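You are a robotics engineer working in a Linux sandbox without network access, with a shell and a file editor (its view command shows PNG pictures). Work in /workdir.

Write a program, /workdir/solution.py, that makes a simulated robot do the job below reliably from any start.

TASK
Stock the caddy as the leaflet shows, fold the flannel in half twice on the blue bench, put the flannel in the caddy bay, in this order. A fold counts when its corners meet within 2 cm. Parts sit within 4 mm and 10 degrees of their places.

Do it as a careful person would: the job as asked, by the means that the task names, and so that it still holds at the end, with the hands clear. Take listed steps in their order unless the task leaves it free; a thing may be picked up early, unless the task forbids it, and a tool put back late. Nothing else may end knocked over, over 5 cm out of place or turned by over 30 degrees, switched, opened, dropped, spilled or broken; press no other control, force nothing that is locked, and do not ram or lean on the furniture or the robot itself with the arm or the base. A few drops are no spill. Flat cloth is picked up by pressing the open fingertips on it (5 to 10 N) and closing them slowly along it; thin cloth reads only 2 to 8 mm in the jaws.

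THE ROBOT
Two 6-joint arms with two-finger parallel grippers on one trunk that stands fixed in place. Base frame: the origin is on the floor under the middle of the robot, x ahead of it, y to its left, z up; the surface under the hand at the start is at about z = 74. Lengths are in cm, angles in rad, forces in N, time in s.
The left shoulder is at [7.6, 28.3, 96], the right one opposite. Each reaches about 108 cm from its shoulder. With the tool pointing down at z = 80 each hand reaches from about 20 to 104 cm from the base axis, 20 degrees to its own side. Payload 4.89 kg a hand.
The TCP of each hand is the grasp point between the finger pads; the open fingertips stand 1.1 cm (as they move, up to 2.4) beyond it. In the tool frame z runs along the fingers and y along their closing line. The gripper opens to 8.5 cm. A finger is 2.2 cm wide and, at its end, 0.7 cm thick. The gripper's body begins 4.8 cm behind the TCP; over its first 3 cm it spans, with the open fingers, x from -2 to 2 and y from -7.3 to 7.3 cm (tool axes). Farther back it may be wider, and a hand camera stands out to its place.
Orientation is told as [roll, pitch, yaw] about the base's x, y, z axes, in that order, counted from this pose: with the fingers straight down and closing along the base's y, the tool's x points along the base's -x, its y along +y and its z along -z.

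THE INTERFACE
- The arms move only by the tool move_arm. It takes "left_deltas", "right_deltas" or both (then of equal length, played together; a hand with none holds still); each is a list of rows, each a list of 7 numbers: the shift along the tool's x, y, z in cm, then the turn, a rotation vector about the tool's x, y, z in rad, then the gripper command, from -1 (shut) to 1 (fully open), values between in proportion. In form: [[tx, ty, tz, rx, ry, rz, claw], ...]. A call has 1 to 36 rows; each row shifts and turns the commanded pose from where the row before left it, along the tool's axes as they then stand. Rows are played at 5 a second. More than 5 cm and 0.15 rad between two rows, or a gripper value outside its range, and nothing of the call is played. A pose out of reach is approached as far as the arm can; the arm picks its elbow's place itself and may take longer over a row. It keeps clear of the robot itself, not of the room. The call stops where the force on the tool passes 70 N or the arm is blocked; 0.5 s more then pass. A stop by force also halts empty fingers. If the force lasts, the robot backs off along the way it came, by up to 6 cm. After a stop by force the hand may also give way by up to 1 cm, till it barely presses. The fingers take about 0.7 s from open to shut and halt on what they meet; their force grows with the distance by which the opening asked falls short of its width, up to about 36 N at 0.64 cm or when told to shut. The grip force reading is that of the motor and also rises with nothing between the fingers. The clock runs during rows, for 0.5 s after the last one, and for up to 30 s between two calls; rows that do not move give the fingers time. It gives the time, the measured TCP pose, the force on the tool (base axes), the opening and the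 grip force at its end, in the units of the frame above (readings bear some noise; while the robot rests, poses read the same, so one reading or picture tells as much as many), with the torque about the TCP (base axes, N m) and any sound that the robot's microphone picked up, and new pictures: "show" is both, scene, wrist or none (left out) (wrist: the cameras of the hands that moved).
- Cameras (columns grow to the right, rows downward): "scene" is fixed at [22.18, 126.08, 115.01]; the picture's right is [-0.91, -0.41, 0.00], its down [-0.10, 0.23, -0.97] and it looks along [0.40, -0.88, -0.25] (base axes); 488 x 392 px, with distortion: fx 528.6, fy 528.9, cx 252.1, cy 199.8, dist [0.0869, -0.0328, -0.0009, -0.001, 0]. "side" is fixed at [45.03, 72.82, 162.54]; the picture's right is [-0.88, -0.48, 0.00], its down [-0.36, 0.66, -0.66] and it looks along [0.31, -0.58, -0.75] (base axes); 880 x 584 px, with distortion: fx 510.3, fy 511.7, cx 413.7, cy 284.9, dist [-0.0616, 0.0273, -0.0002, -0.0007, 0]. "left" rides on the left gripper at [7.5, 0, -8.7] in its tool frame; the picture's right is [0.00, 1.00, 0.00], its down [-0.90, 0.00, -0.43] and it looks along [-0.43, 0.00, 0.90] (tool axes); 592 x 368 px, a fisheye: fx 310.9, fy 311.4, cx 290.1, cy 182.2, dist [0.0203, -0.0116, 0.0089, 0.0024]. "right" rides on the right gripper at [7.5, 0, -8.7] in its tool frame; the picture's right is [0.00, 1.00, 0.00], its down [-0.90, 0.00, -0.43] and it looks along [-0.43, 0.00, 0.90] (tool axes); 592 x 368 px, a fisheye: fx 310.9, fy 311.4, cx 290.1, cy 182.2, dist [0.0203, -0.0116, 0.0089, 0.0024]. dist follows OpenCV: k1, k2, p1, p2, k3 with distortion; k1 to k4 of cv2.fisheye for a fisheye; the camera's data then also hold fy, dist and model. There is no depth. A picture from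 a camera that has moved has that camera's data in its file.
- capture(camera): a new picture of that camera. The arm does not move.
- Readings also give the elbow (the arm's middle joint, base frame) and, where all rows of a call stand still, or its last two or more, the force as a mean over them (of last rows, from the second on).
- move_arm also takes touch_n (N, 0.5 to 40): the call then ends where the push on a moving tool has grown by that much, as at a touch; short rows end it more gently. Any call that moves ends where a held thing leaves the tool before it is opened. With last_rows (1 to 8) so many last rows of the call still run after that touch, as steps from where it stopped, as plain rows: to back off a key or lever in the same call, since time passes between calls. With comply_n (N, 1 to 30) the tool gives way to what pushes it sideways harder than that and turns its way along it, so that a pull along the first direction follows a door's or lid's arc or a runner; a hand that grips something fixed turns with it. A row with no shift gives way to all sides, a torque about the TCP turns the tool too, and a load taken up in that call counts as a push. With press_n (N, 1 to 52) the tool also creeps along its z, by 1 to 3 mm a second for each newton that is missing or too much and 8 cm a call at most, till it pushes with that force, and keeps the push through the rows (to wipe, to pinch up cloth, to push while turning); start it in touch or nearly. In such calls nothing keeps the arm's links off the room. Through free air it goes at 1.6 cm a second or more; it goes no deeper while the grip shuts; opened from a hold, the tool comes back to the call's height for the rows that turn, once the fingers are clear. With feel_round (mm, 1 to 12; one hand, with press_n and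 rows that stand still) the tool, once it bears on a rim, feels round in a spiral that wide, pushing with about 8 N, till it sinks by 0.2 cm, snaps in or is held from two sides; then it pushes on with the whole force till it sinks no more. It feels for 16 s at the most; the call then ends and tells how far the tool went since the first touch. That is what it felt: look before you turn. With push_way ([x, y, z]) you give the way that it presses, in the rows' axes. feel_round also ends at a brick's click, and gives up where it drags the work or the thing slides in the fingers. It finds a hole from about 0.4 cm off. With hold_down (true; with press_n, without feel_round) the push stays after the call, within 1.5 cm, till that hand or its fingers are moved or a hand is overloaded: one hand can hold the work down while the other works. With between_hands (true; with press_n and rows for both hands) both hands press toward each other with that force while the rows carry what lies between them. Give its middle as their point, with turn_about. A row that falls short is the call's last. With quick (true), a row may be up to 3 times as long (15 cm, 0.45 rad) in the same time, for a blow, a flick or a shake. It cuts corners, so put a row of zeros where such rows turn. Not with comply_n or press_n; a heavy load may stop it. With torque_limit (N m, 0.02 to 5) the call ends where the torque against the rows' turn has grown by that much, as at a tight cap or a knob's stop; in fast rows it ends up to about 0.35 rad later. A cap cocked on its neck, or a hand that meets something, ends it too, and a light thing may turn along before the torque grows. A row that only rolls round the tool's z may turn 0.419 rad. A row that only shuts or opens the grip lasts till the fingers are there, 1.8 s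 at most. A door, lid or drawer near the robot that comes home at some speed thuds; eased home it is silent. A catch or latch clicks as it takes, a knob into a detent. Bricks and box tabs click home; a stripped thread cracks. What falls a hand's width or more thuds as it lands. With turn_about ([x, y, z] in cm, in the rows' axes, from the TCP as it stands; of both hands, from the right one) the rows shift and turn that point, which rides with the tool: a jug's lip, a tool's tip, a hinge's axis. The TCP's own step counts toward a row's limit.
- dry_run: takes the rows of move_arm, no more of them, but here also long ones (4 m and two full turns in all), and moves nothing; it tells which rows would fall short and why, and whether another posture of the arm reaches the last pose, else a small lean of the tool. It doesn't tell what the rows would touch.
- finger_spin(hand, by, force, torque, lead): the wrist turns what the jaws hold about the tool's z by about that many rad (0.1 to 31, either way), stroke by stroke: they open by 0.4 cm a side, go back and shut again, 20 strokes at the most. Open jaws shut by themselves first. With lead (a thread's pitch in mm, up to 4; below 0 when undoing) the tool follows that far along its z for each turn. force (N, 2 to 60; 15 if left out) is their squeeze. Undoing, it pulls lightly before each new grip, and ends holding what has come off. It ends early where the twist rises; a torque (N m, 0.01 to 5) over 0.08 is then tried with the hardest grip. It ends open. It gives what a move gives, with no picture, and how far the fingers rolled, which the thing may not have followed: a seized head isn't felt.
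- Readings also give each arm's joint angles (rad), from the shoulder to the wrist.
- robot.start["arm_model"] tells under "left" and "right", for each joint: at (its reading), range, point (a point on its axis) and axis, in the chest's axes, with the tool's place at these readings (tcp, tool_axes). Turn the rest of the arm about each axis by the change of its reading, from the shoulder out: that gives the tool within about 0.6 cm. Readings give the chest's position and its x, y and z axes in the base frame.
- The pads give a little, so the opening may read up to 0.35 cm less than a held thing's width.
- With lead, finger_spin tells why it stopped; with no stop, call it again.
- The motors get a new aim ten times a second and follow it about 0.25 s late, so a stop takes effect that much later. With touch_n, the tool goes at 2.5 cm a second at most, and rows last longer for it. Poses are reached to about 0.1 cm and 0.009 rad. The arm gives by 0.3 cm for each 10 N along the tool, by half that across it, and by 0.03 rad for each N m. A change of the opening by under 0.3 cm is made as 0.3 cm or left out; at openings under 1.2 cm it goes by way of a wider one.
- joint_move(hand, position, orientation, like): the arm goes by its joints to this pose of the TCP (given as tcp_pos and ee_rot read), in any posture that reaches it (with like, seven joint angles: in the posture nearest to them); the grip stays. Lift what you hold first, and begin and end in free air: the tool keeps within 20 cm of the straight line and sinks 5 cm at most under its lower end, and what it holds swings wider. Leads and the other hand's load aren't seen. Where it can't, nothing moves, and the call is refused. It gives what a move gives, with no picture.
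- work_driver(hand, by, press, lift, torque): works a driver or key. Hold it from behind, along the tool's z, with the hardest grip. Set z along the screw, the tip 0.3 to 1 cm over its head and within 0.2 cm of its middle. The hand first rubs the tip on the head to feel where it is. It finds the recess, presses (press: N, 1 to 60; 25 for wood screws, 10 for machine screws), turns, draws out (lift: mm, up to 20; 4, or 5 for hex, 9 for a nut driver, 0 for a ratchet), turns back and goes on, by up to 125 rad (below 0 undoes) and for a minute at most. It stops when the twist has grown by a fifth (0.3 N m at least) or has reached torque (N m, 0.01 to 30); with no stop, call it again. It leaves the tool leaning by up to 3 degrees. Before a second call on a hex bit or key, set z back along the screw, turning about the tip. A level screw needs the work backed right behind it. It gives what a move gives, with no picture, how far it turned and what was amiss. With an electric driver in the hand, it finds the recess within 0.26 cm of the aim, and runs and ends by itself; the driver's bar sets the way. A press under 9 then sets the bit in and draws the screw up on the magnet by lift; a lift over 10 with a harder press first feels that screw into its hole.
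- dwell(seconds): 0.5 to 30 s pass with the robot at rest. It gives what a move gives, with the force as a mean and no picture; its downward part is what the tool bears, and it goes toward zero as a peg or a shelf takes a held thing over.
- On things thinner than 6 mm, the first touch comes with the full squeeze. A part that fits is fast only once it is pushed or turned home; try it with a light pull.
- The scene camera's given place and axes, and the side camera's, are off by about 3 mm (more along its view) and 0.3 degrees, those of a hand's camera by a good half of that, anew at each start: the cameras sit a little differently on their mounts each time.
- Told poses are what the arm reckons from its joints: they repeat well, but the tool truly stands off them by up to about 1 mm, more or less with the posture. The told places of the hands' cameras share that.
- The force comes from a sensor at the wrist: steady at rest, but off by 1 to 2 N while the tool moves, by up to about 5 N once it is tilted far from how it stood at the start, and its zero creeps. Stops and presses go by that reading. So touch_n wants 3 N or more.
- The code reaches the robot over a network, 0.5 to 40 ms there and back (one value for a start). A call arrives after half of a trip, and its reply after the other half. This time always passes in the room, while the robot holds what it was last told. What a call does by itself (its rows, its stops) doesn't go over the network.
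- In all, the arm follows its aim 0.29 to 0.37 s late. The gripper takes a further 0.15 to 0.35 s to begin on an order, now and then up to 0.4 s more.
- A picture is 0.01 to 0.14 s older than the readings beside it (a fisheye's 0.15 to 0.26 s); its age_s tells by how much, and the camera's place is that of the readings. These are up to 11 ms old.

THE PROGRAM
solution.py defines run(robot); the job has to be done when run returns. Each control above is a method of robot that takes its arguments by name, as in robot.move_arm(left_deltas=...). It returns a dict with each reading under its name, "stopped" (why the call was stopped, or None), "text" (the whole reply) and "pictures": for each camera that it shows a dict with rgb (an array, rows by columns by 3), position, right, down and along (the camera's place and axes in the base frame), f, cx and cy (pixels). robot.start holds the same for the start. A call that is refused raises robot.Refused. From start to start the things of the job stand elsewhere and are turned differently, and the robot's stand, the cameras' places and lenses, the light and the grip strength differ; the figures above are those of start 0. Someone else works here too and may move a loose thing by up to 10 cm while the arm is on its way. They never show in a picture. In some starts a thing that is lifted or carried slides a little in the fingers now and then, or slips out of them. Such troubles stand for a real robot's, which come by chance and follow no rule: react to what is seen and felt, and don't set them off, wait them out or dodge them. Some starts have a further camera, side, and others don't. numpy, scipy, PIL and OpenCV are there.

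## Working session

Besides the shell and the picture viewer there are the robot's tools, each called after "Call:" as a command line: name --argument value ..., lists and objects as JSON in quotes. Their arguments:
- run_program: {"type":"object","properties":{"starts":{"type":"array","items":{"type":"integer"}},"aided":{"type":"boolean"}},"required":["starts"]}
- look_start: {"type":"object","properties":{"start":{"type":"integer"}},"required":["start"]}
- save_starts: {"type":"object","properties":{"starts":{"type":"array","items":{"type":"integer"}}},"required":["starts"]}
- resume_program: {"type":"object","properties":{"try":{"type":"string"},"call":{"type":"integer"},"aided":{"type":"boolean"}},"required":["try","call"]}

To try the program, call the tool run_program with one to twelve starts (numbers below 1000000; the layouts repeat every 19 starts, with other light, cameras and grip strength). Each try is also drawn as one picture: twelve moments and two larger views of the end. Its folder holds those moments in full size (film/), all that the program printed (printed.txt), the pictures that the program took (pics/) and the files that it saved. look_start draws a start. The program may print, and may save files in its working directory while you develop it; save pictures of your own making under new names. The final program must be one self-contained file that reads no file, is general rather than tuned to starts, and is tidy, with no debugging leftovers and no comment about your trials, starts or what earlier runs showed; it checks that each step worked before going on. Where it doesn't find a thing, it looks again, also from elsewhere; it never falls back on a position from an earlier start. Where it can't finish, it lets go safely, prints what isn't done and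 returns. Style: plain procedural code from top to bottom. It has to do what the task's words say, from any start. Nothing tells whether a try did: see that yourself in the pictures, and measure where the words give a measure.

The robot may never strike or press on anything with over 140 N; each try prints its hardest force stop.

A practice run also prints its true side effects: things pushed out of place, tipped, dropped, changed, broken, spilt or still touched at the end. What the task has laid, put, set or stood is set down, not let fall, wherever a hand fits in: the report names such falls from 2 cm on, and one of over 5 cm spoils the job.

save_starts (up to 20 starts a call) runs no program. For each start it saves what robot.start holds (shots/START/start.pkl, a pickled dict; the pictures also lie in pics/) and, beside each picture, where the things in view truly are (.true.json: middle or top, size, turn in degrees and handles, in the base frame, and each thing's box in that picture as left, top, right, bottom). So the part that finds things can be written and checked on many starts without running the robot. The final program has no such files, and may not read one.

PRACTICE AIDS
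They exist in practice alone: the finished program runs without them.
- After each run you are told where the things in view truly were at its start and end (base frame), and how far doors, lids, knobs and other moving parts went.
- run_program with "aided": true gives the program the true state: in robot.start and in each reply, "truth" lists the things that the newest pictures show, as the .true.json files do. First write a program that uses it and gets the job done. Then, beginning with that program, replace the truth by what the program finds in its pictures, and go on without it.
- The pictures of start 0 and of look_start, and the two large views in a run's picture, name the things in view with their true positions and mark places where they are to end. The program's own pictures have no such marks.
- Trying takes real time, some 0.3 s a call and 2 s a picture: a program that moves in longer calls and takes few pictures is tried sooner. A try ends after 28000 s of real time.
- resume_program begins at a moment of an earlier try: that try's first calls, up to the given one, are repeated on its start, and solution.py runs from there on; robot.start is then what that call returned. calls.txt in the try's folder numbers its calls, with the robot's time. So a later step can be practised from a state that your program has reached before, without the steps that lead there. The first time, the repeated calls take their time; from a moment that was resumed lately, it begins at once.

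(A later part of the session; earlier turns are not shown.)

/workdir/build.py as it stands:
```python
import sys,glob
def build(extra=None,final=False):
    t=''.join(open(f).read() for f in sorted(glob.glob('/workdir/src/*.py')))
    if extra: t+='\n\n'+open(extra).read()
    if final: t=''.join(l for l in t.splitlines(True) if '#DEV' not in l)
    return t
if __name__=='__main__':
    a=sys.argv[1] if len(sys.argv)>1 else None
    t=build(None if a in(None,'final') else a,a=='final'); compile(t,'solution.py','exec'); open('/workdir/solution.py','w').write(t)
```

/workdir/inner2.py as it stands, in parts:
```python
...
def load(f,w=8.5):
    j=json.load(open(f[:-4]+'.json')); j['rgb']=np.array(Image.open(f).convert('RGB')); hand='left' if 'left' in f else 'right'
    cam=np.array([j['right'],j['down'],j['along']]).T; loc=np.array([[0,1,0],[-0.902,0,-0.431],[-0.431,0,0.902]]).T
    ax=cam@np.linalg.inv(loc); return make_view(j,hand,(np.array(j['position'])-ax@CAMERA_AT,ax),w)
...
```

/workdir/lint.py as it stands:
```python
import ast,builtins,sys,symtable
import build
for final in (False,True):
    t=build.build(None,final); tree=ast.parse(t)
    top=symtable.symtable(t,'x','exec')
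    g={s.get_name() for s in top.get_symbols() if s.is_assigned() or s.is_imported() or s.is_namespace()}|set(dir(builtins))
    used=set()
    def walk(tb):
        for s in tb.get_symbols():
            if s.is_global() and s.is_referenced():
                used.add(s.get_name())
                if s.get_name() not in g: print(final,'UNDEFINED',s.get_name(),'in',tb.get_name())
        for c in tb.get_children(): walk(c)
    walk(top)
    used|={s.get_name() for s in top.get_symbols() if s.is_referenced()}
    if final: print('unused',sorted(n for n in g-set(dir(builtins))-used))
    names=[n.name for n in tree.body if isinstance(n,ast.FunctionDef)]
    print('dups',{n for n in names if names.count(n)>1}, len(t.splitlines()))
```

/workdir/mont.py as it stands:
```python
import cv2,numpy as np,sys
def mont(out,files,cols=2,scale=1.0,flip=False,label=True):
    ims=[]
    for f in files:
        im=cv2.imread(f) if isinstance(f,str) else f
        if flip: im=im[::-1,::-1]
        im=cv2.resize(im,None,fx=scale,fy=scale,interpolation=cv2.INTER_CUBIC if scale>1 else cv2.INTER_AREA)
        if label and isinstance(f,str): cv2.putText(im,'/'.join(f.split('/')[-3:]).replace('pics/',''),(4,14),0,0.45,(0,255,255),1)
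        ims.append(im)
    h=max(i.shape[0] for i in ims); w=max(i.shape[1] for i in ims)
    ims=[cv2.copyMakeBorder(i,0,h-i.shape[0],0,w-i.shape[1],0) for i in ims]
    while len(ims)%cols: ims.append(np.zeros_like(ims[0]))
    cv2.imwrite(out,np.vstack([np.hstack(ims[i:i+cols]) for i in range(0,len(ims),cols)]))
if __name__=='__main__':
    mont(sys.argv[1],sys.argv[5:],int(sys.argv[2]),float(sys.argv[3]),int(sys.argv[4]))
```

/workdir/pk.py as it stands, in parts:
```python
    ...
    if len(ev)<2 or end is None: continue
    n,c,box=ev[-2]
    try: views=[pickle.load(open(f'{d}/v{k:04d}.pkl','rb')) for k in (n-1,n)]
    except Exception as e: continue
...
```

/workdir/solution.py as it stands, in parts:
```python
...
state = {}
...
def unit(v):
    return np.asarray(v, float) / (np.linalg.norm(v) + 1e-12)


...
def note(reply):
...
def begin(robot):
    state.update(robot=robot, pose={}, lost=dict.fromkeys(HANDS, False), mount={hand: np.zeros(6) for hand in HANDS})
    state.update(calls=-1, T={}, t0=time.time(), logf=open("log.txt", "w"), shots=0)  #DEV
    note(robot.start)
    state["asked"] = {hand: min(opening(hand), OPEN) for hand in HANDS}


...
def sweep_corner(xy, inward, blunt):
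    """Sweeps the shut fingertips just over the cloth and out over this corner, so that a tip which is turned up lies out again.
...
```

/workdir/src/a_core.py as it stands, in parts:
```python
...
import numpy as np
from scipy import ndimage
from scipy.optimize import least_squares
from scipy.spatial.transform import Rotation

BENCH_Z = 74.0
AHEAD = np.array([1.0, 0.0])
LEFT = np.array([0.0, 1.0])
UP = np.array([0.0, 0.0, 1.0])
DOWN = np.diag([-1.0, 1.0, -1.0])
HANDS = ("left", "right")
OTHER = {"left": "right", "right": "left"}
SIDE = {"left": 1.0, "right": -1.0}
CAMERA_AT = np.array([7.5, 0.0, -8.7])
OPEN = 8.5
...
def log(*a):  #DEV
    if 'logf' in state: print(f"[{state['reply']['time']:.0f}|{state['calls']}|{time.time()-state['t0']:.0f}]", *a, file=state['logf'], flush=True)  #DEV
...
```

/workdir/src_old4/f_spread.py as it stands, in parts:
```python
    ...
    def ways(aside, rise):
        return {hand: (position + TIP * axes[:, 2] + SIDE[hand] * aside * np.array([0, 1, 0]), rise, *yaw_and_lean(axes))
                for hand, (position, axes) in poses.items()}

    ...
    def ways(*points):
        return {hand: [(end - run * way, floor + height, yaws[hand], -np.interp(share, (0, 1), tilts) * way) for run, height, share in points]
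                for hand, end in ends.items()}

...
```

View /workdir/v/a.png

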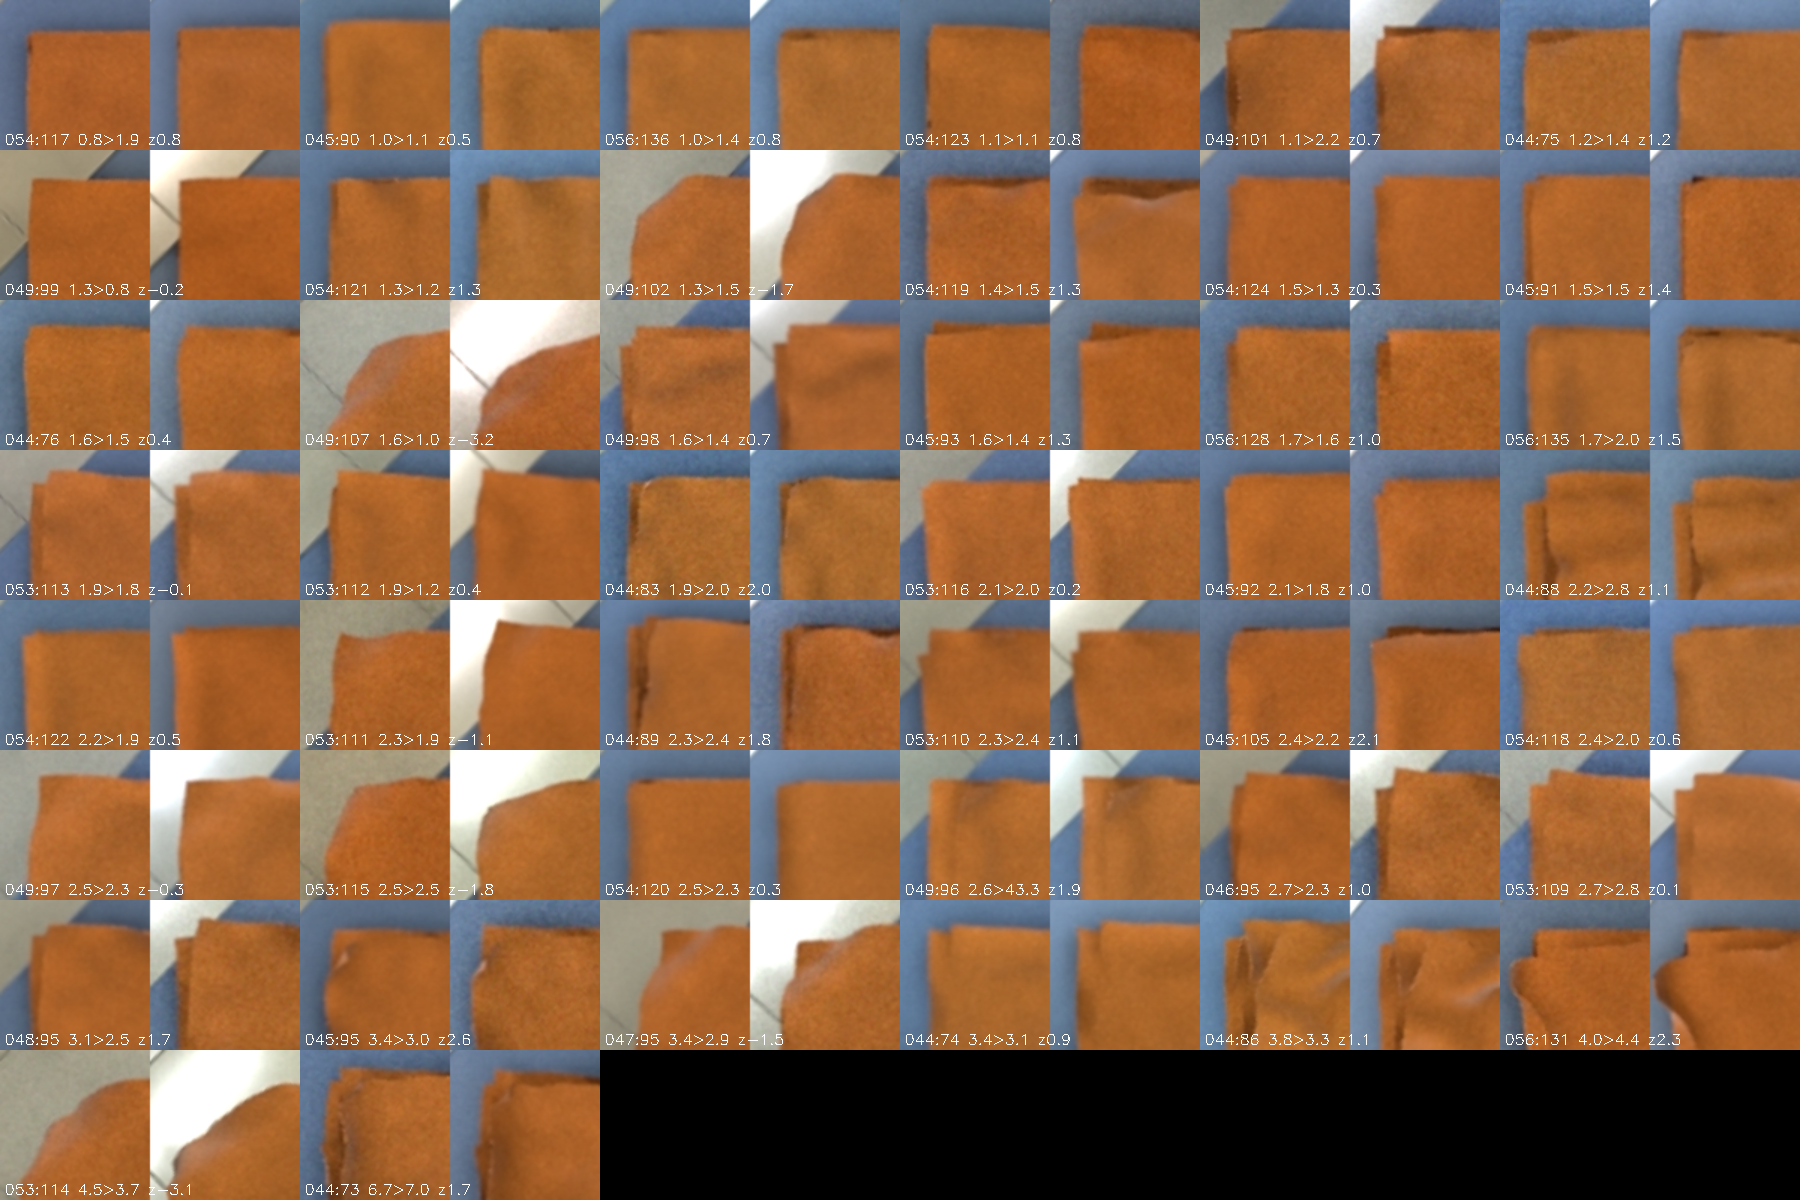

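```bash
cd /workdir && python3 - <<'E'
s=open('pk.py').read()
s=s.replace("    n,c,box=ev[-2]\n","    far=[e for e in ev if e[1][:,0].min()>75]\n    if not far: continue\n    n,c,box=far[-1]\n")
s+='''
from scipy import ndimage
for f,e,name,ims,xy,z in out:
    r=[]
    for lo in (32,36):
        sc=[]
        for x in ims:
            sh=np.log(x[...,2]+5.)
            H=np.sqrt(sum(w*ndimage.gaussian_filter(sh,2.0,order=o)**2 for o,w in (((2,0),1),((0,2),1),((1,1),2))))/0.01
            sc.append(np.percentile(H[lo:90,lo:90],99))
        r+=sc
    print('%-14s %.1f %.1f '%(name,f,e),np.round(r,2))
'''
open('pk2.py','w').write(s)
E
python3 pk2.py
```

```text
40
049_start99    0.7 0.8  [0.28 0.33 0.29 0.32]
054_start117   0.7 1.9  [0.34 0.26 0.34 0.26]
056_start136   0.9 1.4  [0.29 0.36 0.29 0.36]
049_start107   0.9 1.0  [0.49 0.49 0.5  0.49]
049_start102   1.0 1.5  [0.36 0.31 0.35 0.32]
045_start90    1.0 1.1  [0.27 0.45 0.27 0.45]
054_start123   1.0 1.1  [0.32 0.47 0.29 0.45]
044_start75    1.2 1.4  [0.49 0.35 0.52 0.34]
049_start101   1.3 2.2  [0.47 0.45 0.36 0.45]
054_start121   1.3 1.2  [0.33 0.39 0.33 0.38]
054_start124   1.5 1.3  [0.28 0.27 0.28 0.27]
045_start91    1.5 1.5  [0.33 0.44 0.33 0.44]
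053_start112   1.5 1.2  [0.38 0.26 0.36 0.25]
053_start114   1.6 3.7  [0.43 0.38 0.43 0.36]
045_start93    1.6 1.4  [0.33 0.37 0.32 0.38]
053_start111   1.7 1.9  [0.51 0.26 0.5  0.25]
044_start76    1.8 1.5  [0.4  0.44 0.4  0.43]
056_start135   1.8 2.0  [0.32 0.34 0.32 0.34]
053_start113   1.8 1.8  [0.34 0.46 0.32 0.44]
056_start128   1.9 1.6  [0.51 0.56 0.52 0.56]
044_start83    2.1 2.0  [0.56 0.36 0.57 0.36]
053_start115   2.1 2.5  [0.51 0.42 0.52 0.42]
045_start92    2.1 1.8  [0.3  0.43 0.3  0.43]
053_start116   2.2 2.0  [0.38 0.46 0.36 0.45]
054_start122   2.3 1.9  [0.34 0.3  0.33 0.3 ]
045_start105   2.3 2.2  [0.33 0.37 0.33 0.37]
044_start88    2.3 2.8  [0.62 1.85 0.58 0.9 ]
044_start89    2.3 2.4  [0.27 1.27 0.26 0.86]
053_start110   2.4 2.4  [0.3  0.29 0.31 0.29]
054_start118   2.5 2.0  [0.46 0.39 0.46 0.37]
053_start109   2.5 2.8  [0.47 0.4  0.46 0.32]
049_start98    2.6 1.4  [0.56 0.4  0.52 0.31]
054_start120   2.6 2.3  [0.26 0.24 0.24 0.24]
049_start96    2.7 43.3  [0.45 0.63 0.42 0.56]
049_start97    3.2 2.3  [0.36 0.34 0.35 0.34]
044_start74    3.3 3.1  [0.61 0.54 0.45 0.34]
045_start95    3.4 3.0  [0.35 0.62 0.3  0.53]
056_start131   3.7 4.4  [0.55 0.52 0.49 0.35]
044_start86    4.5 3.3  [1.67 3.79 1.19 3.25]
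044_start73    6.9 7.0  [0.64 1.74 0.55 0.38]
```

```bash
cd /workdir && cp solution.py /tmp/dev056.py && python3 build.py final && python3 lint.py; grep -n -E "DEV|log\(|ft\(|rel\(|keep\(|pickle|open\(" solution.py | head; wc -l solution.py; python3 - <<'E'
import importlib.util,numpy as np,math
spec=importlib.util.spec_from_file_location('S','solution.py'); S=importlib.util.module_from_spec(spec); spec.loader.exec_module(S)
calls=[]
def fake(name):
    def f(*a,**k): calls.append((name,a,k)); return True
    return f
import pickle,glob
st=pickle.load(open(sorted(glob.glob('shots/*/start.pkl'))[0],'rb'))
class R:
    start=st
try:
    S.state['robot']=R; S.note(st)
except Exception as e: print('note',e)
import inspect
print(inspect.getsource(S.begin)); print(inspect.getsource(S.overlap))
E
cp -r src src_old17
```

```text
dups set() 2324
unused ['run']
dups set() 2235
309:    logs = np.log(colour)
1361:def edge_shift(hand, xy, inward):
1377:    poses = {hand: (position + at_height(edge_shift(hand, *spots[hand]) * spots[hand][1], 0.0), axes) for hand, (position, axes) in poses.items()}
1770:def corner_shift(points, real, seen, seen_real, corner):
1826:    shades = [np.log(sample(view["rgb"][..., 0], project(view, points)) + 5.0) for view in state["views"]]
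2035:    if max(np.linalg.norm(corner_shift(points, True, *sight)) for sight in before) > 1.3:
2043:        shifts = np.array([corner_shift(outline - draw * inward, real, *flannel_outline([look(hand)]), corner - draw * inward)
2235 solution.py
note 'pose'
def begin(robot):
    state.update(robot=robot, pose={}, lost=dict.fromkeys(HANDS, False), mount={hand: np.zeros(6) for hand in HANDS})
    note(robot.start)
    state["asked"] = {hand: min(opening(hand), OPEN) for hand in HANDS}

def overlap(balls, height):
    """How deep these balls reach into the bench, or into things of this height on it."""
    low = balls[:, 2] - balls[:, 3] - BENCH_Z
    things = np.minimum(balls[:, 3] - map_value(state["room"], balls, 9.0), height - low)
    bench = np.minimum(balls[:, 3] + map_value(state["inside"], balls, -9.0), -low)
    return max(things.max(), bench.max(), 0.0)
```

```bash
cd /workdir && python3 - <<'E'
import importlib.util,numpy as np,math,pickle,glob
spec=importlib.util.spec_from_file_location('S','solution.py'); S=importlib.util.module_from_spec(spec); spec.loader.exec_module(S)
np.set_printoptions(precision=2,suppress=True)
st=pickle.load(open(sorted(glob.glob('shots/*/start.pkl'))[0],'rb'))
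class R: start=st
S.begin(R)
S.overlap=lambda balls,h: max(0.0,-(balls[:,2]-balls[:,3]-S.BENCH_Z).min())
out=[]
def travel(ways,**k):
    for h,w in ways.items():
        p,a=S.state['pose'][h]
        for x in w:
            x=(*x,None,None,None); p=p if x[0] is None else x[0]; a=a if x[1] is None else x[1]
        S.state['pose'][h]=(np.array(p),a); out.append((h,np.array(p)+S.TIP*a[:,2],k))
    return True
S.travel=travel
for xy,inw in (((86.5,16.6),(-1,-1)),((86.5,-16.6),(-1,1)),((61,10.8),(1,-1)),((97.5,15),(-1,-1)),((98,-8),(-1,1)),((53,-15),(1,1))):
    out.clear(); S.sweep_corner(np.array(xy,float),S.unit(np.array(inw,float)),0.3); print(xy,len(out))
    if xy==(86.5,16.6):
        for o in out: print('  ',*o)
E
```

```text
(86.5, 16.6) 10
   right [76.67  6.77 76.  ] {'step': 3.5, 'rest': 2}
   left [82.68 12.78 76.  ] {'step': 3.5, 'rest': 2}
   right [76.67  6.77 73.3 ] {'step': 0.4, 'touch_n': 3.0}
   right [76.67  6.77 73.3 ] {'rest': 2, 'press_n': 7.0, 'hold_down': True}
   left [82.68 12.78 73.3 ] {'step': 0.4, 'touch_n': 3.0}
   left [86.71 16.81 73.55] {'step': 0.6}
   left [86.71 16.81 77.55] {'step': 1.8}
   right [75.85  5.95 77.06] {'step': 1.8}
   left [86.71 22.81 87.  ] {'step': 2.5}
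   right [75.85 -0.05 87.  ] {'step': 2.5}
(86.5, -16.6) 10
(61, 10.8) 10
(97.5, 15) 10
(98, -8) 10
(53, -15) 10
```

Call:
run_program --starts '[137,138,139,140,141,142,143,144,145,146,147,148]'

```text
start 137: the program ran to its end; ended at 105 s after 66 calls; force stops 0; side effects: none; picture: runs/057_start137/film.png
truly, at the start (base frame, cm): cream jar middle [60.6, 37.2, 76.3], turned -109.0 degrees; welt brush middle [63.4, 51.7, 75.9], turned 100.0 degrees; suede eraser middle [59.9, 30.1, 75.7], turned -11.0 degrees; white dauber middle [54.0, 32.8, 76.9], turned 168.0 degrees; red dauber middle [69.7, 10.2, 76.9], turned -156.0 degrees; flannel middle [80.0, 24.9, 75.9], its own corners [[85.8, 33.2, 74.2], [84.4, 22.4, 74.1], [79.9, 13.1, 77.9], [73.2, 30.7, 74.1]], 31% lying open; blue bench top [84.7, 0.3, 74.0], turned -90.0 degrees; caddy bay top [76.2, -33.2, 74.5], turned -90.0 degrees; dauber block middle [57.2, 17.3, 75.0], turned -90.0 degrees; shine caddy middle [72.4, -33.2, 75.5], turned -90.0 degrees
truly, at the end (base frame, cm): cream jar middle [59.7, 0.0, 76.3], turned -109.0 degrees; welt brush middle [63.4, 51.7, 75.9], turned 100.0 degrees; suede eraser middle [59.9, 30.1, 75.7], turned -11.0 degrees; white dauber middle [54.0, 32.8, 76.9], turned 168.0 degrees; red dauber middle [69.7, 10.2, 76.9], turned -156.0 degrees; flannel middle [80.0, 24.9, 75.9], its own corners [[85.8, 33.2, 74.2], [84.4, 22.4, 74.1], [79.9, 13.1, 77.9], [73.2, 30.7, 74.1]], 31% lying open; blue bench top [84.7, 0.3, 74.0], turned -90.0 degrees; caddy bay top [76.2, -33.2, 74.5], turned -90.0 degrees; shine caddy middle [72.4, -33.2, 75.5], turned -90.0 degrees; dauber block middle [57.2, 17.3, 75.0], turned -90.0 degrees;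 laces middle [62.2, 76.5, 74.9], turned -85.0 degrees
Not done: stocking the caddy, folding the flannel and putting it in the bay (the jar is not in sight).

start 138: the program ran to its end; ended at 800 s after 436 calls; force stops 0; side effects: none; picture: runs/057_start138/film.png
truly, at the start (base frame, cm): cream jar middle [73.0, 40.6, 76.3], turned 112.0 degrees; welt brush middle [60.1, 1.9, 75.9], turned 171.0 degrees; suede eraser middle [59.6, 38.3, 75.7], turned -129.0 degrees; white dauber middle [66.2, 10.3, 76.9], turned 159.0 degrees; red dauber middle [52.3, 36.2, 76.9], turned -95.0 degrees; flannel middle [83.3, 26.8, 76.0], its own corners [[90.0, 32.5, 78.1], [88.4, 26.2, 74.1], [89.1, 18.3, 76.2], [75.2, 30.9, 74.1]], 26% lying open; blue bench top [84.7, 0.3, 74.0], turned -90.0 degrees; caddy bay top [76.2, -33.2, 74.5], turned -90.0 degrees; dauber block middle [57.2, 17.3, 75.0], turned -90.0 degrees; laces middle [62.2, 76.5, 74.9], turned -85.0 degrees; shine caddy middle [72.4, -33.2, 75.5], turned -90.0 degrees; nail tin middle [72.2, 76.5, 74.8], turned -90.0 degrees
truly, at the end (base frame, cm): cream jar middle [61.0, -25.4, 76.8], turned 172.0 degrees; welt brush middle [62.9, -34.2, 76.4], turned 90.0 degrees; suede eraser middle [59.1, -34.2, 76.2], turned -90.0 degrees; white dauber middle [58.9, -41.8, 77.3], turned 144.0 degrees; red dauber middle [62.8, -41.8, 77.3], turned -114.0 degrees; flannel middle [75.3, -33.0, 74.9], its own corners [[68.3, -24.9, 74.7], [67.9, -25.4, 74.6], [67.9, -25.8, 75.5], [68.3, -25.7, 74.9]], 26% lying open; blue bench top [84.7, 0.3, 74.0], turned -90.0 degrees; caddy bay top [76.2, -33.2, 74.5], turned -90.0 degrees; dauber block middle [57.2, 16.9, 75.0], turned -90.0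 degrees; shine caddy middle [72.4, -33.2, 75.5], turned -90.0 degrees

start 139: the program ran to its end; ended at 795 s after 412 calls; force stops 0; side effects: none; picture: runs/057_start139/film.png
truly, at the start (base frame, cm): cream jar middle [61.9, 23.5, 76.3], turned 81.0 degrees; welt brush middle [71.7, 7.5, 75.9], turned -86.0 degrees; suede eraser middle [69.4, 33.1, 75.7], turned -92.0 degrees; white dauber middle [57.4, 17.6, 76.9], turned -110.0 degrees; red dauber middle [72.5, 24.5, 76.9], turned 42.0 degrees; flannel middle [87.5, 13.2, 76.1], its own corners [[98.3, 15.6, 75.4], [91.2, 10.2, 74.1], [84.6, 0.2, 74.1], [81.8, 19.6, 74.1]], 26% lying open; blue bench top [89.7, -9.7, 74.0], turned -90.0 degrees; caddy bay top [81.2, -43.2, 74.5], turned -90.0 degrees; dauber block middle [62.2, 7.3, 75.0], turned -90.0 degrees; shine caddy middle [77.4, -43.2, 75.5], turned -90.0 degrees
truly, at the end (base frame, cm): cream jar middle [66.0, -35.5, 76.8], turned 157.0 degrees; welt brush middle [67.9, -44.4, 76.4], turned -90.0 degrees; suede eraser middle [63.9, -44.2, 76.2], turned -90.0 degrees; white dauber middle [64.1, -51.8, 77.3], turned -125.0 degrees; red dauber middle [67.8, -51.8, 77.3], turned 13.0 degrees; flannel middle [81.0, -42.0, 74.9], its own corners [[73.2, -34.8, 75.0], [73.8, -35.3, 75.9], [73.2, -35.7, 75.7], [73.0, -35.1, 75.0]], 26% lying open; blue bench top [89.7, -9.7, 74.0], turned -90.0 degrees; caddy bay top [81.2, -43.2, 74.5], turned -90.0 degrees; laces middle [67.2, 66.5, 74.9], turned -85.0 degrees; shine caddy middle [77.4, -43.2, 75.5], turned -90.0 degrees

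start 140: the program ran to its end; ended at 1012 s after 462 calls; force stops 0; side effects: none; picture: runs/057_start140/film.png
truly, at the start (base frame, cm): cream jar middle [71.7, 31.9, 76.3], turned -10.0 degrees; welt brush middle [84.9, 39.0, 75.9], turned 157.0 degrees; suede eraser middle [76.8, 23.5, 75.7], turned 119.0 degrees; white dauber middle [63.7, 17.5, 76.9], turned 159.0 degrees; red dauber middle [74.8, 0.1, 76.9], turned -2.0 degrees; flannel middle [87.9, 21.2, 76.1], its own corners [[97.9, 24.9, 74.1], [88.8, 18.2, 74.1], [86.0, 8.7, 76.6], [83.3, 29.4, 74.1]], 26% lying open; blue bench top [94.7, -9.7, 74.0], turned -90.0 degrees; caddy bay top [86.2, -43.2, 74.5], turned -90.0 degrees; dauber block middle [67.2, 7.3, 75.0], turned -90.0 degrees
truly, at the end (base frame, cm): cream jar middle [70.9, -35.3, 76.8], turned 52.0 degrees; welt brush middle [72.7, -44.2, 76.4], turned 90.0 degrees; suede eraser middle [68.9, -44.2, 76.2], turned 90.0 degrees; white dauber middle [69.0, -51.8, 77.3], turned 145.0 degrees; red dauber middle [72.8, -51.7, 77.3], turned -18.0 degrees; flannel middle [85.6, -42.8, 74.9], its own corners [[78.4, -34.6, 75.0], [78.9, -35.3, 75.1], [79.6, -35.0, 76.3], [80.0, -36.0, 74.6]], 26% lying open; blue bench top [94.7, -9.7, 74.0], turned -90.0 degrees; caddy bay top [86.2, -43.2, 74.5], turned -90.0 degrees; laces middle [72.2, 66.5, 74.9], turned -85.0 degrees

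start 141: the program ran to its end; ended at 1085 s after 532 calls; force stops 0; side effects: none; picture: runs/057_start141/film.png
truly, at the start (base frame, cm): cream jar middle [67.7, 43.4, 76.3], turned -145.0 degrees; welt brush middle [75.2, 26.8, 75.9], turned 54.0 degrees; suede eraser middle [73.6, 16.8, 75.7], turned 122.0 degrees; white dauber middle [69.3, 36.3, 76.9], turned -148.0 degrees; red dauber middle [80.8, 6.7, 76.9], turned -4.0 degrees; flannel middle [90.1, 20.0, 76.0], its own corners [[94.3, 29.5, 78.3], [93.5, 19.3, 74.1], [95.7, 9.3, 76.7], [80.7, 25.1, 74.1]], 28% lying open; blue bench top [94.7, -9.7, 74.0], turned -90.0 degrees; caddy bay top [86.2, -43.2, 74.5], turned -90.0 degrees; dauber block middle [67.2, 7.3, 75.0], turned -90.0 degrees; shine caddy middle [82.4, -43.2, 75.5], turned -90.0 degrees
truly, at the end (base frame, cm): cream jar middle [70.8, -35.3, 76.8], turned -71.0 degrees; welt brush middle [72.6, -44.2, 76.4], turned 90.0 degrees; suede eraser middle [68.9, -44.3, 76.2], turned 90.0 degrees; white dauber middle [69.1, -51.8, 77.3], turned -163.0 degrees; red dauber middle [72.8, -51.9, 77.3], turned -62.0 degrees; flannel middle [85.0, -43.1, 75.0], its own corners [[78.1, -34.9, 74.6], [79.1, -34.7, 75.0], [78.1, -35.1, 75.0], [78.2, -36.0, 74.9]], 27% lying open; blue bench top [94.7, -9.7, 74.0], turned -90.0 degrees; caddy bay top [86.2, -43.2, 74.5], turned -90.0 degrees

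start 142: the program ran to its end; ended at 966 s after 474 calls; force stops 0; side effects: none; picture: runs/057_start142/film.png
truly, at the start (base frame, cm): cream jar middle [65.2, 29.0, 76.3], turned 39.0 degrees; welt brush middle [73.1, 39.5, 75.9], turned 27.0 degrees; suede eraser middle [57.9, 31.7, 75.7], turned -102.0 degrees; white dauber middle [79.3, 9.2, 76.9], turned 35.0 degrees; red dauber middle [68.2, -7.9, 76.9], turned -130.0 degrees; flannel middle [86.3, 23.2, 76.1], its own corners [[92.9, 29.4, 78.8], [91.1, 21.8, 74.1], [91.5, 14.9, 75.9], [81.9, 28.7, 74.1]], 23% lying open; blue bench top [89.7, -4.7, 74.0], turned -90.0 degrees; caddy bay top [81.2, -38.2, 74.5], turned -90.0 degrees; dauber block middle [62.2, 12.3, 75.0], turned -90.0 degrees
truly, at the end (base frame, cm): cream jar middle [65.8, -30.3, 76.8], turned 113.0 degrees; welt brush middle [67.6, -39.3, 76.4], turned 90.0 degrees; suede eraser middle [63.9, -39.3, 76.2], turned -90.0 degrees; white dauber middle [64.0, -46.8, 77.3], turned 20.0 degrees; red dauber middle [67.8, -46.8, 77.3], turned -171.0 degrees; flannel middle [80.4, -37.9, 74.9], its own corners [[73.2, -30.3, 75.5], [73.1, -30.6, 74.8], [73.1, -30.2, 74.6], [73.9, -30.1, 75.4]], 26% lying open; blue bench top [89.7, -4.7, 74.0], turned -90.0 degrees; caddy bay top [81.2, -38.2, 74.5], turned -90.0 degrees; laces middle [67.2, 71.5, 74.9], turned -85.0 degrees; shine caddy middle [77.4, -38.2, 75.5], turned -90.0 degrees

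start 143: the program ran to its end; ended at 1060 s after 516 calls; force stops 0; side effects: none; picture: runs/057_start143/film.png
truly, at the start (base frame, cm): cream jar middle [76.1, 26.5, 76.3], turned -112.0 degrees; welt brush middle [93.3, 42.0, 75.9], turned -109.0 degrees; suede eraser middle [87.9, -5.7, 75.7], turned -96.0 degrees; white dauber middle [74.0, 34.4, 76.9], turned -23.0 degrees; red dauber middle [75.0, 41.5, 76.9], turned -130.0 degrees; flannel middle [100.8, 19.8, 76.0], its own corners [[107.1, 28.5, 74.8], [103.4, 18.8, 74.1], [105.1, 10.9, 78.0], [92.0, 23.8, 74.1]], 26% lying open; blue bench top [99.7, -4.7, 74.0], turned -90.0 degrees; caddy bay top [91.2, -38.2, 74.5], turned -90.0 degrees; dauber block middle [72.2, 12.3, 75.0], turned -90.0 degrees
truly, at the end (base frame, cm): cream jar middle [76.1, -30.5, 76.8], turned -51.0 degrees; welt brush middle [77.8, -39.4, 76.4], turned -90.0 degrees; suede eraser middle [73.9, -39.4, 76.2], turned -90.0 degrees; white dauber middle [74.1, -46.8, 77.3], turned -53.0 degrees; red dauber middle [77.9, -46.9, 77.3], turned -155.0 degrees; flannel middle [90.2, -38.3, 74.9], its own corners [[82.8, -31.1, 74.7], [82.7, -31.2, 74.8], [83.3, -30.1, 75.8], [82.8, -31.6, 75.8]], 26% lying open; blue bench top [99.7, -4.7, 74.0], turned -90.0 degrees; caddy bay top [91.2, -38.2, 74.5], turned -90.0 degrees

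start 144: the program ran to its end; ended at 1663 s after 762 calls; force stops 1, the hardest at 70 N; side effects: none; picture: runs/057_start144/film.png
truly, at the start (base frame, cm): cream jar middle [69.5, 34.5, 76.3], turned 0.0 degrees; welt brush middle [61.8, 40.8, 75.9], turned 126.0 degrees; suede eraser middle [65.4, 21.4, 75.7], turned -23.0 degrees; white dauber middle [58.0, 27.9, 76.9], turned -78.0 degrees; red dauber middle [56.6, 53.5, 76.9], turned 106.0 degrees; flannel middle [85.2, 24.9, 76.1], its own corners [[85.9, 33.8, 74.1], [89.0, 23.2, 74.3], [90.4, 15.9, 74.2], [79.7, 31.1, 75.9]], 23% lying open; blue bench top [84.7, 0.3, 74.0], turned -90.0 degrees; caddy bay top [76.2, -33.2, 74.5], turned -90.0 degrees; dauber block middle [57.2, 17.3, 75.0], turned -90.0 degrees; shine caddy middle [72.4, -33.2, 75.5], turned -90.0 degrees
truly, at the end (base frame, cm): cream jar middle [60.8, -25.4, 76.8], turned 62.0 degrees; welt brush middle [62.6, -34.4, 76.4], turned 90.0 degrees; suede eraser middle [58.9, -34.3, 76.2], turned -90.0 degrees; white dauber middle [59.0, -41.9, 77.3], turned -94.0 degrees; red dauber middle [62.9, -41.9, 77.3], turned 69.0 degrees; flannel middle [75.5, -33.0, 74.9], its own corners [[68.2, -24.9, 75.4], [69.8, -26.0, 74.6], [69.1, -25.7, 76.4], [69.6, -27.7, 75.4]], 26% lying open; blue bench top [84.7, 0.3, 74.0], turned -90.0 degrees; caddy bay top [76.2, -33.2, 74.5], turned -90.0 degrees; dauber block middle [57.1, 17.4, 75.0], turned -90.0 degrees; shine caddy middle [72.4, -33.2, 75.5], turned -90.0 degrees

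start 145: the program ran to its end; ended at 882 s after 451 calls; force stops 0; side effects: none; picture: runs/057_start145/film.png
truly, at the start (base frame, cm): cream jar middle [82.1, 41.7, 76.3], turned -75.0 degrees; welt brush middle [79.6, 30.9, 75.9], turned -62.0 degrees; suede eraser middle [72.0, 43.8, 75.7], turned 2.0 degrees; white dauber middle [87.6, -0.6, 76.9], turned 46.0 degrees; red dauber middle [72.1, 35.3, 76.9], turned -24.0 degrees; flannel middle [95.7, 25.9, 76.2], its own corners [[101.2, 37.0, 74.7], [100.4, 25.5, 74.2], [103.0, 15.5, 76.3], [86.1, 30.2, 74.1]], 28% lying open; blue bench top [99.7, 0.3, 74.0], turned -90.0 degrees; caddy bay top [91.2, -33.2, 74.5], turned -90.0 degrees; dauber block middle [72.2, 17.3, 75.0], turned -90.0 degrees
truly, at the end (base frame, cm): cream jar middle [75.9, -25.4, 76.8], turned -14.0 degrees; welt brush middle [77.8, -34.4, 76.4], turned -90.0 degrees; suede eraser middle [73.9, -34.3, 76.2], turned -90.0 degrees; white dauber middle [74.0, -41.7, 77.3], turned 17.0 degrees; red dauber middle [77.9, -41.9, 77.3], turned -40.0 degrees; flannel middle [90.5, -33.3, 74.9], its own corners [[83.8, -25.4, 74.6], [83.4, -25.3, 74.8], [84.0, -24.8, 74.9], [83.2, -26.1, 74.8]], 27% lying open; blue bench top [99.7, 0.3, 74.0], turned -90.0 degrees; caddy bay top [91.2, -33.2, 74.5], turned -90.0 degrees; dauber block middle [72.1, 17.4, 75.0], turned -90.0 degrees; shine caddy middle [87.4, -33.2, 75.5], turned -90.0 degrees

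start 146: the program ran to its end; ended at 1064 s after 497 calls; force stops 0; side effects: none; picture: runs/057_start146/film.png
truly, at the start (base frame, cm): cream jar middle [80.7, 41.8, 76.3], turned 13.0 degrees; welt brush middle [70.9, 20.7, 75.9], turned 7.0 degrees; suede eraser middle [74.4, 44.9, 75.7], turned 68.0 degrees; white dauber middle [77.8, 29.5, 76.9], turned -99.0 degrees; red dauber middle [83.2, -6.0, 76.9], turned 71.0 degrees; flannel middle [98.1, 18.3, 75.9], its own corners [[106.6, 24.9, 74.8], [100.8, 16.2, 74.1], [100.7, 13.9, 75.1], [90.9, 26.4, 74.1]], 26% lying open; blue bench top [99.7, -4.7, 74.0], turned -90.0 degrees; caddy bay top [91.2, -38.2, 74.5], turned -90.0 degrees; dauber block middle [72.2, 12.3, 75.0], turned -90.0 degrees; shine caddy middle [87.4, -38.2, 75.5], turned -90.0 degrees
truly, at the end (base frame, cm): cream jar middle [75.9, -30.5, 76.8], turned 88.0 degrees; welt brush middle [77.6, -39.5, 76.4], turned -90.0 degrees; suede eraser middle [73.9, -39.5, 76.2], turned 90.0 degrees; white dauber middle [74.1, -46.9, 77.3], turned -115.0 degrees; red dauber middle [77.9, -46.9, 77.3], turned 36.0 degrees; flannel middle [90.7, -37.8, 74.9], its own corners [[84.4, -30.1, 74.8], [84.1, -30.2, 74.6], [83.3, -30.2, 75.5], [84.4, -29.2, 74.9]], 26% lying open; blue bench top [99.7, -4.7, 74.0], turned -90.0 degrees; caddy bay top [91.2, -38.2, 74.5], turned -90.0 degrees

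start 147: the program ran to its end; ended at 993 s after 505 calls; force stops 0; side effects: none; picture: runs/057_start147/film.png
truly, at the start (base frame, cm): cream jar middle [75.0, 46.2, 76.3], turned -120.0 degrees; welt brush middle [82.5, -6.5, 75.9], turned 64.0 degrees; suede eraser middle [70.9, 28.3, 75.7], turned 81.0 degrees; white dauber middle [65.3, 21.8, 76.9], turned -8.0 degrees; red dauber middle [92.6, 42.8, 76.9], turned -17.0 degrees; flannel middle [88.2, 16.8, 76.0], its own corners [[97.0, 23.4, 76.9], [90.8, 15.5, 74.1], [91.3, 6.1, 77.2], [82.4, 25.6, 74.1]], 25% lying open; blue bench top [94.7, -4.7, 74.0], turned -90.0 degrees; caddy bay top [86.2, -38.2, 74.5], turned -90.0 degrees; dauber block middle [67.2, 12.3, 75.0], turned -90.0 degrees; shine caddy middle [82.4, -38.2, 75.5], turned -90.0 degrees
truly, at the end (base frame, cm): cream jar middle [71.1, -30.6, 76.8], turned -47.0 degrees; welt brush middle [72.8, -39.4, 76.4], turned 90.0 degrees; suede eraser middle [68.9, -39.3, 76.2], turned 90.0 degrees; white dauber middle [69.0, -46.8, 77.3], turned -25.0 degrees; red dauber middle [72.7, -46.9, 77.3], turned 117.0 degrees; flannel middle [86.2, -37.7, 74.9], its own corners [[78.1, -30.2, 75.0], [79.1, -31.9, 76.3], [79.2, -31.4, 75.2], [78.2, -29.6, 75.1]], 27% lying open; blue bench top [94.7, -4.7, 74.0], turned -90.0 degrees; caddy bay top [86.2, -38.2, 74.5], turned -90.0 degrees; laces middle [72.2, 71.5, 74.9], turned -85.0 degrees

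start 148: the program ran to its end; ended at 1235 s after 573 calls; force stops 0; side effects: none; picture: runs/057_start148/film.png
truly, at the start (base frame, cm): cream jar middle [66.6, 46.7, 76.3], turned 123.0 degrees; welt brush middle [62.5, 26.8, 75.9], turned -154.0 degrees; suede eraser middle [78.2, 50.4, 75.7], turned -119.0 degrees; white dauber middle [61.8, -3.5, 76.9], turned -75.0 degrees; red dauber middle [76.9, 4.2, 76.9], turned 144.0 degrees; flannel middle [86.7, 34.5, 76.2], its own corners [[91.0, 42.5, 78.1], [91.2, 33.8, 74.1], [90.3, 29.0, 76.8], [81.1, 39.4, 74.1]], 26% lying open; blue bench top [89.7, 0.3, 74.0], turned -90.0 degrees; caddy bay top [81.2, -33.2, 74.5], turned -90.0 degrees; shine caddy middle [77.4, -33.2, 75.5], turned -90.0 degrees; dauber block middle [62.2, 17.3, 75.0], turned -90.0 degrees
truly, at the end (base frame, cm): cream jar middle [66.0, -25.5, 76.8], turned -162.0 degrees; welt brush middle [67.9, -34.5, 76.4], turned -90.0 degrees; suede eraser middle [63.9, -34.3, 76.2], turned -90.0 degrees; white dauber middle [64.0, -41.8, 77.3], turned -90.0 degrees; red dauber middle [67.8, -41.8, 77.3], turned 114.0 degrees; flannel middle [80.6, -32.8, 75.0], its own corners [[73.9, -25.3, 75.8], [74.1, -26.1, 74.6], [73.3, -25.5, 76.2], [73.6, -25.2, 76.2]], 26% lying open; blue bench top [89.7, 0.3, 74.0], turned -90.0 degrees; caddy bay top [81.2, -33.2, 74.5], turned -90.0 degrees; dauber block middle [62.0, 17.3, 75.0], turned -90.0 degrees; shine caddy middle [77.4, -33.2, 75.5], turned -90.0 degrees
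```

```bash
cd /workdir && python3 - <<'E'
import numpy as np
C={138:[[68.3,-24.9,74.7],[67.9,-25.4,74.6],[67.9,-25.8,75.5],[68.3,-25.7,74.9]],
139:[[73.2,-34.8,75.0],[73.8,-35.3,75.9],[73.2,-35.7,75.7],[73.0,-35.1,75.0]],
140:[[78.4,-34.6,75.0],[78.9,-35.3,75.1],[79.6,-35.0,76.3],[80.0,-36.0,74.6]],
141:[[78.1,-34.9,74.6],[79.1,-34.7,75.0],[78.1,-35.1,75.0],[78.2,-36.0,74.9]],
142:[[73.2,-30.3,75.5],[73.1,-30.6,74.8],[73.1,-30.2,74.6],[73.9,-30.1,75.4]],
143:[[82.8,-31.1,74.7],[82.7,-31.2,74.8],[83.3,-30.1,75.8],[82.8,-31.6,75.8]],
144:[[68.2,-24.9,75.4],[69.8,-26.0,74.6],[69.1,-25.7,76.4],[69.6,-27.7,75.4]],
145:[[83.8,-25.4,74.6],[83.4,-25.3,74.8],[84.0,-24.8,74.9],[83.2,-26.1,74.8]],
146:[[84.4,-30.1,74.8],[84.1,-30.2,74.6],[83.3,-30.2,75.5],[84.4,-29.2,74.9]],
147:[[78.1,-30.2,75.0],[79.1,-31.9,76.3],[79.2,-31.4,75.2],[78.2,-29.6,75.1]],
148:[[73.9,-25.3,75.8],[74.1,-26.1,74.6],[73.3,-25.5,76.2],[73.6,-25.2,76.2]]}
for k,c in C.items():
    c=np.array(c); D=np.linalg.norm(c[:,None]-c,axis=-1); E=np.linalg.norm(c[:,None,:2]-c[:,:2],axis=-1)
    print(k,'3D %.2f xy %.2f'%(D.max(),E.max()),'sides',np.round([D[i,(i+1)%4] for i in range(4)],2))
E
cat runs/057_start137/calls.txt | tr '\n' ';' | cut -c1-1800; ls runs/057_start137/pics | grep png | tr '\n' ' '; sed -n '/^def stock/,$p' src/d_stock.py
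```

```text
138 3D 1.27 xy 0.98 sides [0.65 0.98 0.73 0.82]
139 3D 1.22 xy 0.90 sides [1.19 0.75 0.94 0.36]
140 3D 2.16 xy 2.13 sides [0.87 1.42 2.01 2.16]
141 3D 1.58 xy 1.58 sides [1.1  1.08 0.91 1.14]
142 3D 1.14 xy 0.94 sides [0.77 0.45 1.14 0.73]
143 3D 1.60 xy 1.58 sides [0.17 1.6  1.58 1.21]
144 3D 3.13 xy 3.13 sides [2.1  1.95 2.29 3.13]
145 3D 1.53 xy 1.53 sides [0.46 0.79 1.53 0.94]
146 3D 1.60 xy 1.49 sides [0.37 1.2  1.6  0.91]
147 3D 2.75 xy 2.47 sides [2.36 1.21 2.06 0.62]
148 3D 1.90 xy 1.03 sides [1.46 1.89 0.42 0.51]
1 1.9 s move_arm;2 2.0 s capture;3 2.0 s capture;4 3.7 s move_arm;5 3.8 s capture;6 3.8 s capture;7 7.1 s move_arm;8 10.4 s move_arm;9 10.4 s capture;10 14.3 s move_arm;11 14.4 s capture;12 16.3 s move_arm;13 16.3 s capture;14 20.0 s move_arm;15 20.1 s capture;16 24.2 s move_arm;17 26.7 s move_arm;18 26.8 s capture;19 35.0 s move_arm;20 36.9 s move_arm;21 36.9 s capture;22 39.3 s move_arm;23 39.3 s capture;24 40.5 s move_arm;25 42.8 s move_arm;26 45.1 s move_arm;27 46.8 s move_arm;28 51.2 s move_arm;29 53.7 s move_arm;30 55.6 s move_arm;31 57.1 s move_arm;32 60.6 s move_arm;33 63.5 s move_arm;34 63.5 s capture;35 66.8 s move_arm;36 66.8 s capture;37 69.6 s move_arm;38 69.7 s capture;39 69.7 s capture;40 71.4 s move_arm;41 71.4 s capture;42 71.5 s capture;43 75.5 s move_arm;44 77.9 s move_arm;45 78.0 s capture;46 81.0 s move_arm;47 81.1 s capture;48 83.9 s move_arm;49 83.9 s capture;50 84.0 s capture;51 85.7 s move_arm;52 85.7 s capture;53 85.8 s capture;54 89.8 s move_arm;55 92.3 s move_arm;56 92.3 s capture;57 95.4 s move_arm;58 95.4 s capture;59 98.4 s move_arm;60 98.5 s capture;61 98.5 s capture;62 100.2 s move_arm;63 100.3 s capture;64 100.3 s capture;65 102.6 s move_arm;66 105.2 s move_arm;
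000_left.png 000_right.png 000_scene.png 000_side.png 002_left.png 003_right.png 005_left.png 006_right.png 010_right.png 013_right.png 015_right.png 018_right.png 022_left.png 026_left.png 028_left.png 043_right.png 046_right.png 048_left.png 049_right.png 051_left.png 052_right.png 056_right.png 059_right.png 061_left.png 062_right.png 064_left.png 065_right.png 069_right.png 072_right.png 074_left.png 075_right.png 077_left.png 078_right.png def stock(name, empty):
    """Brings one part into its pocket, by way of the open bench where it has to be stood up or taken afresh."""
    failures = 0
    for _ in range(24):
        hand, held = "right", None
        try:
            if state.pop("caddy lost", False):
                measure_caddy(survey(), empty)
            hand, part, view = find_part(name, swap=failures % 2 == 1 and failures > 1)
            grip = choose_grip(hand, part, view)
            held = pick_part(hand, part, grip)
            if grip["next"] is None:
                press_home(name, insert(held, empty))
                return
            set_down(hand, held, grip["next"])
            failures = 0
        except Trouble as trouble:
            log("TROUBLE", trouble); look(hand); state["robot"].capture(camera="scene"); state["calls"] += 1  #DEV
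            failures += 1
            move(hand, at_height(place_of(hand), max(place_of(hand)[2], BENCH_Z + 14)), step=2.0)
            if held and state["asked"][hand] == 0 and abs(opening(hand) - held["width"]) < 0.5:
                set_down(hand, held, part["axes"])
            if failures > 10 or "sight" in str(trouble):
                raise
    raise Trouble(f"the {name} is not in the caddy")


def stock_caddy():
    views = survey()
    names = list(POCKETS)
    measure_caddy(views, names)
    state["spotted"] = {}
    spot_parts(views, ["block"])
    state["block"] = find_part("block")[1]
    spot_parts(views, names)
    for index, name in enumerate(names):
        stock(name, names[index:])
        del state["spotted"][name]


def shift_block(xy, yaw):
    """Carries the daubers' block just clear of the bench to this place, and looks whether it stands there."""
    for _ in range(6):
        hand, block, view = find_part("block")
        state["block"], turn = block, wrap(yaw - block["yaw"], math.pi)
        log("BLOCK", block["middle"], round(block["yaw"], 2), "goal", xy, round(yaw, 2))  #DEV
        if np.linalg.norm(block["middle"][:2] - xy) < 1.0 and abs(turn) < 0.1:
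            return
        try:
            held = pick_part(hand, block, choose_grip(hand, block, view), 0.6)
            position, axes = carrying_pose(held, at_height(xy, BENCH_Z), spin(turn * UP) @ block["axes"])
            move(hand, position + 0.6 * UP, axes, step=2.0, rest=1)
            check_held(hand, held)
            move(hand, position - 0.6 * UP, step=0.25, touch_n=3.0)
            let_go(hand, held, 2.0)
            state["spotted"]["block"] = [xy]
        except Trouble:
            log("TROUBLE block")  #DEV
            move(hand, width=OPEN, rest=3)
    raise Trouble("the block is not in its place")


def clear_block():
    """Makes room for the flannel: shifts the block to the left as far as the way is free."""
    survey()
    note_things(state["bare"])
    places = state["block"]["middle"][:2] + np.arange(27.0)[:, None] * LEFT
    ahead = places + 10.0 * LEFT
    free = np.minimum(map_value(state["room"], ahead), map_value(state["inside"], ahead)) > 4.0
    shift_block(places[max(np.cumprod(free).sum() - 1, 0)] + 4.0 * free[0] * LEFT, state["block"]["yaw"])
```

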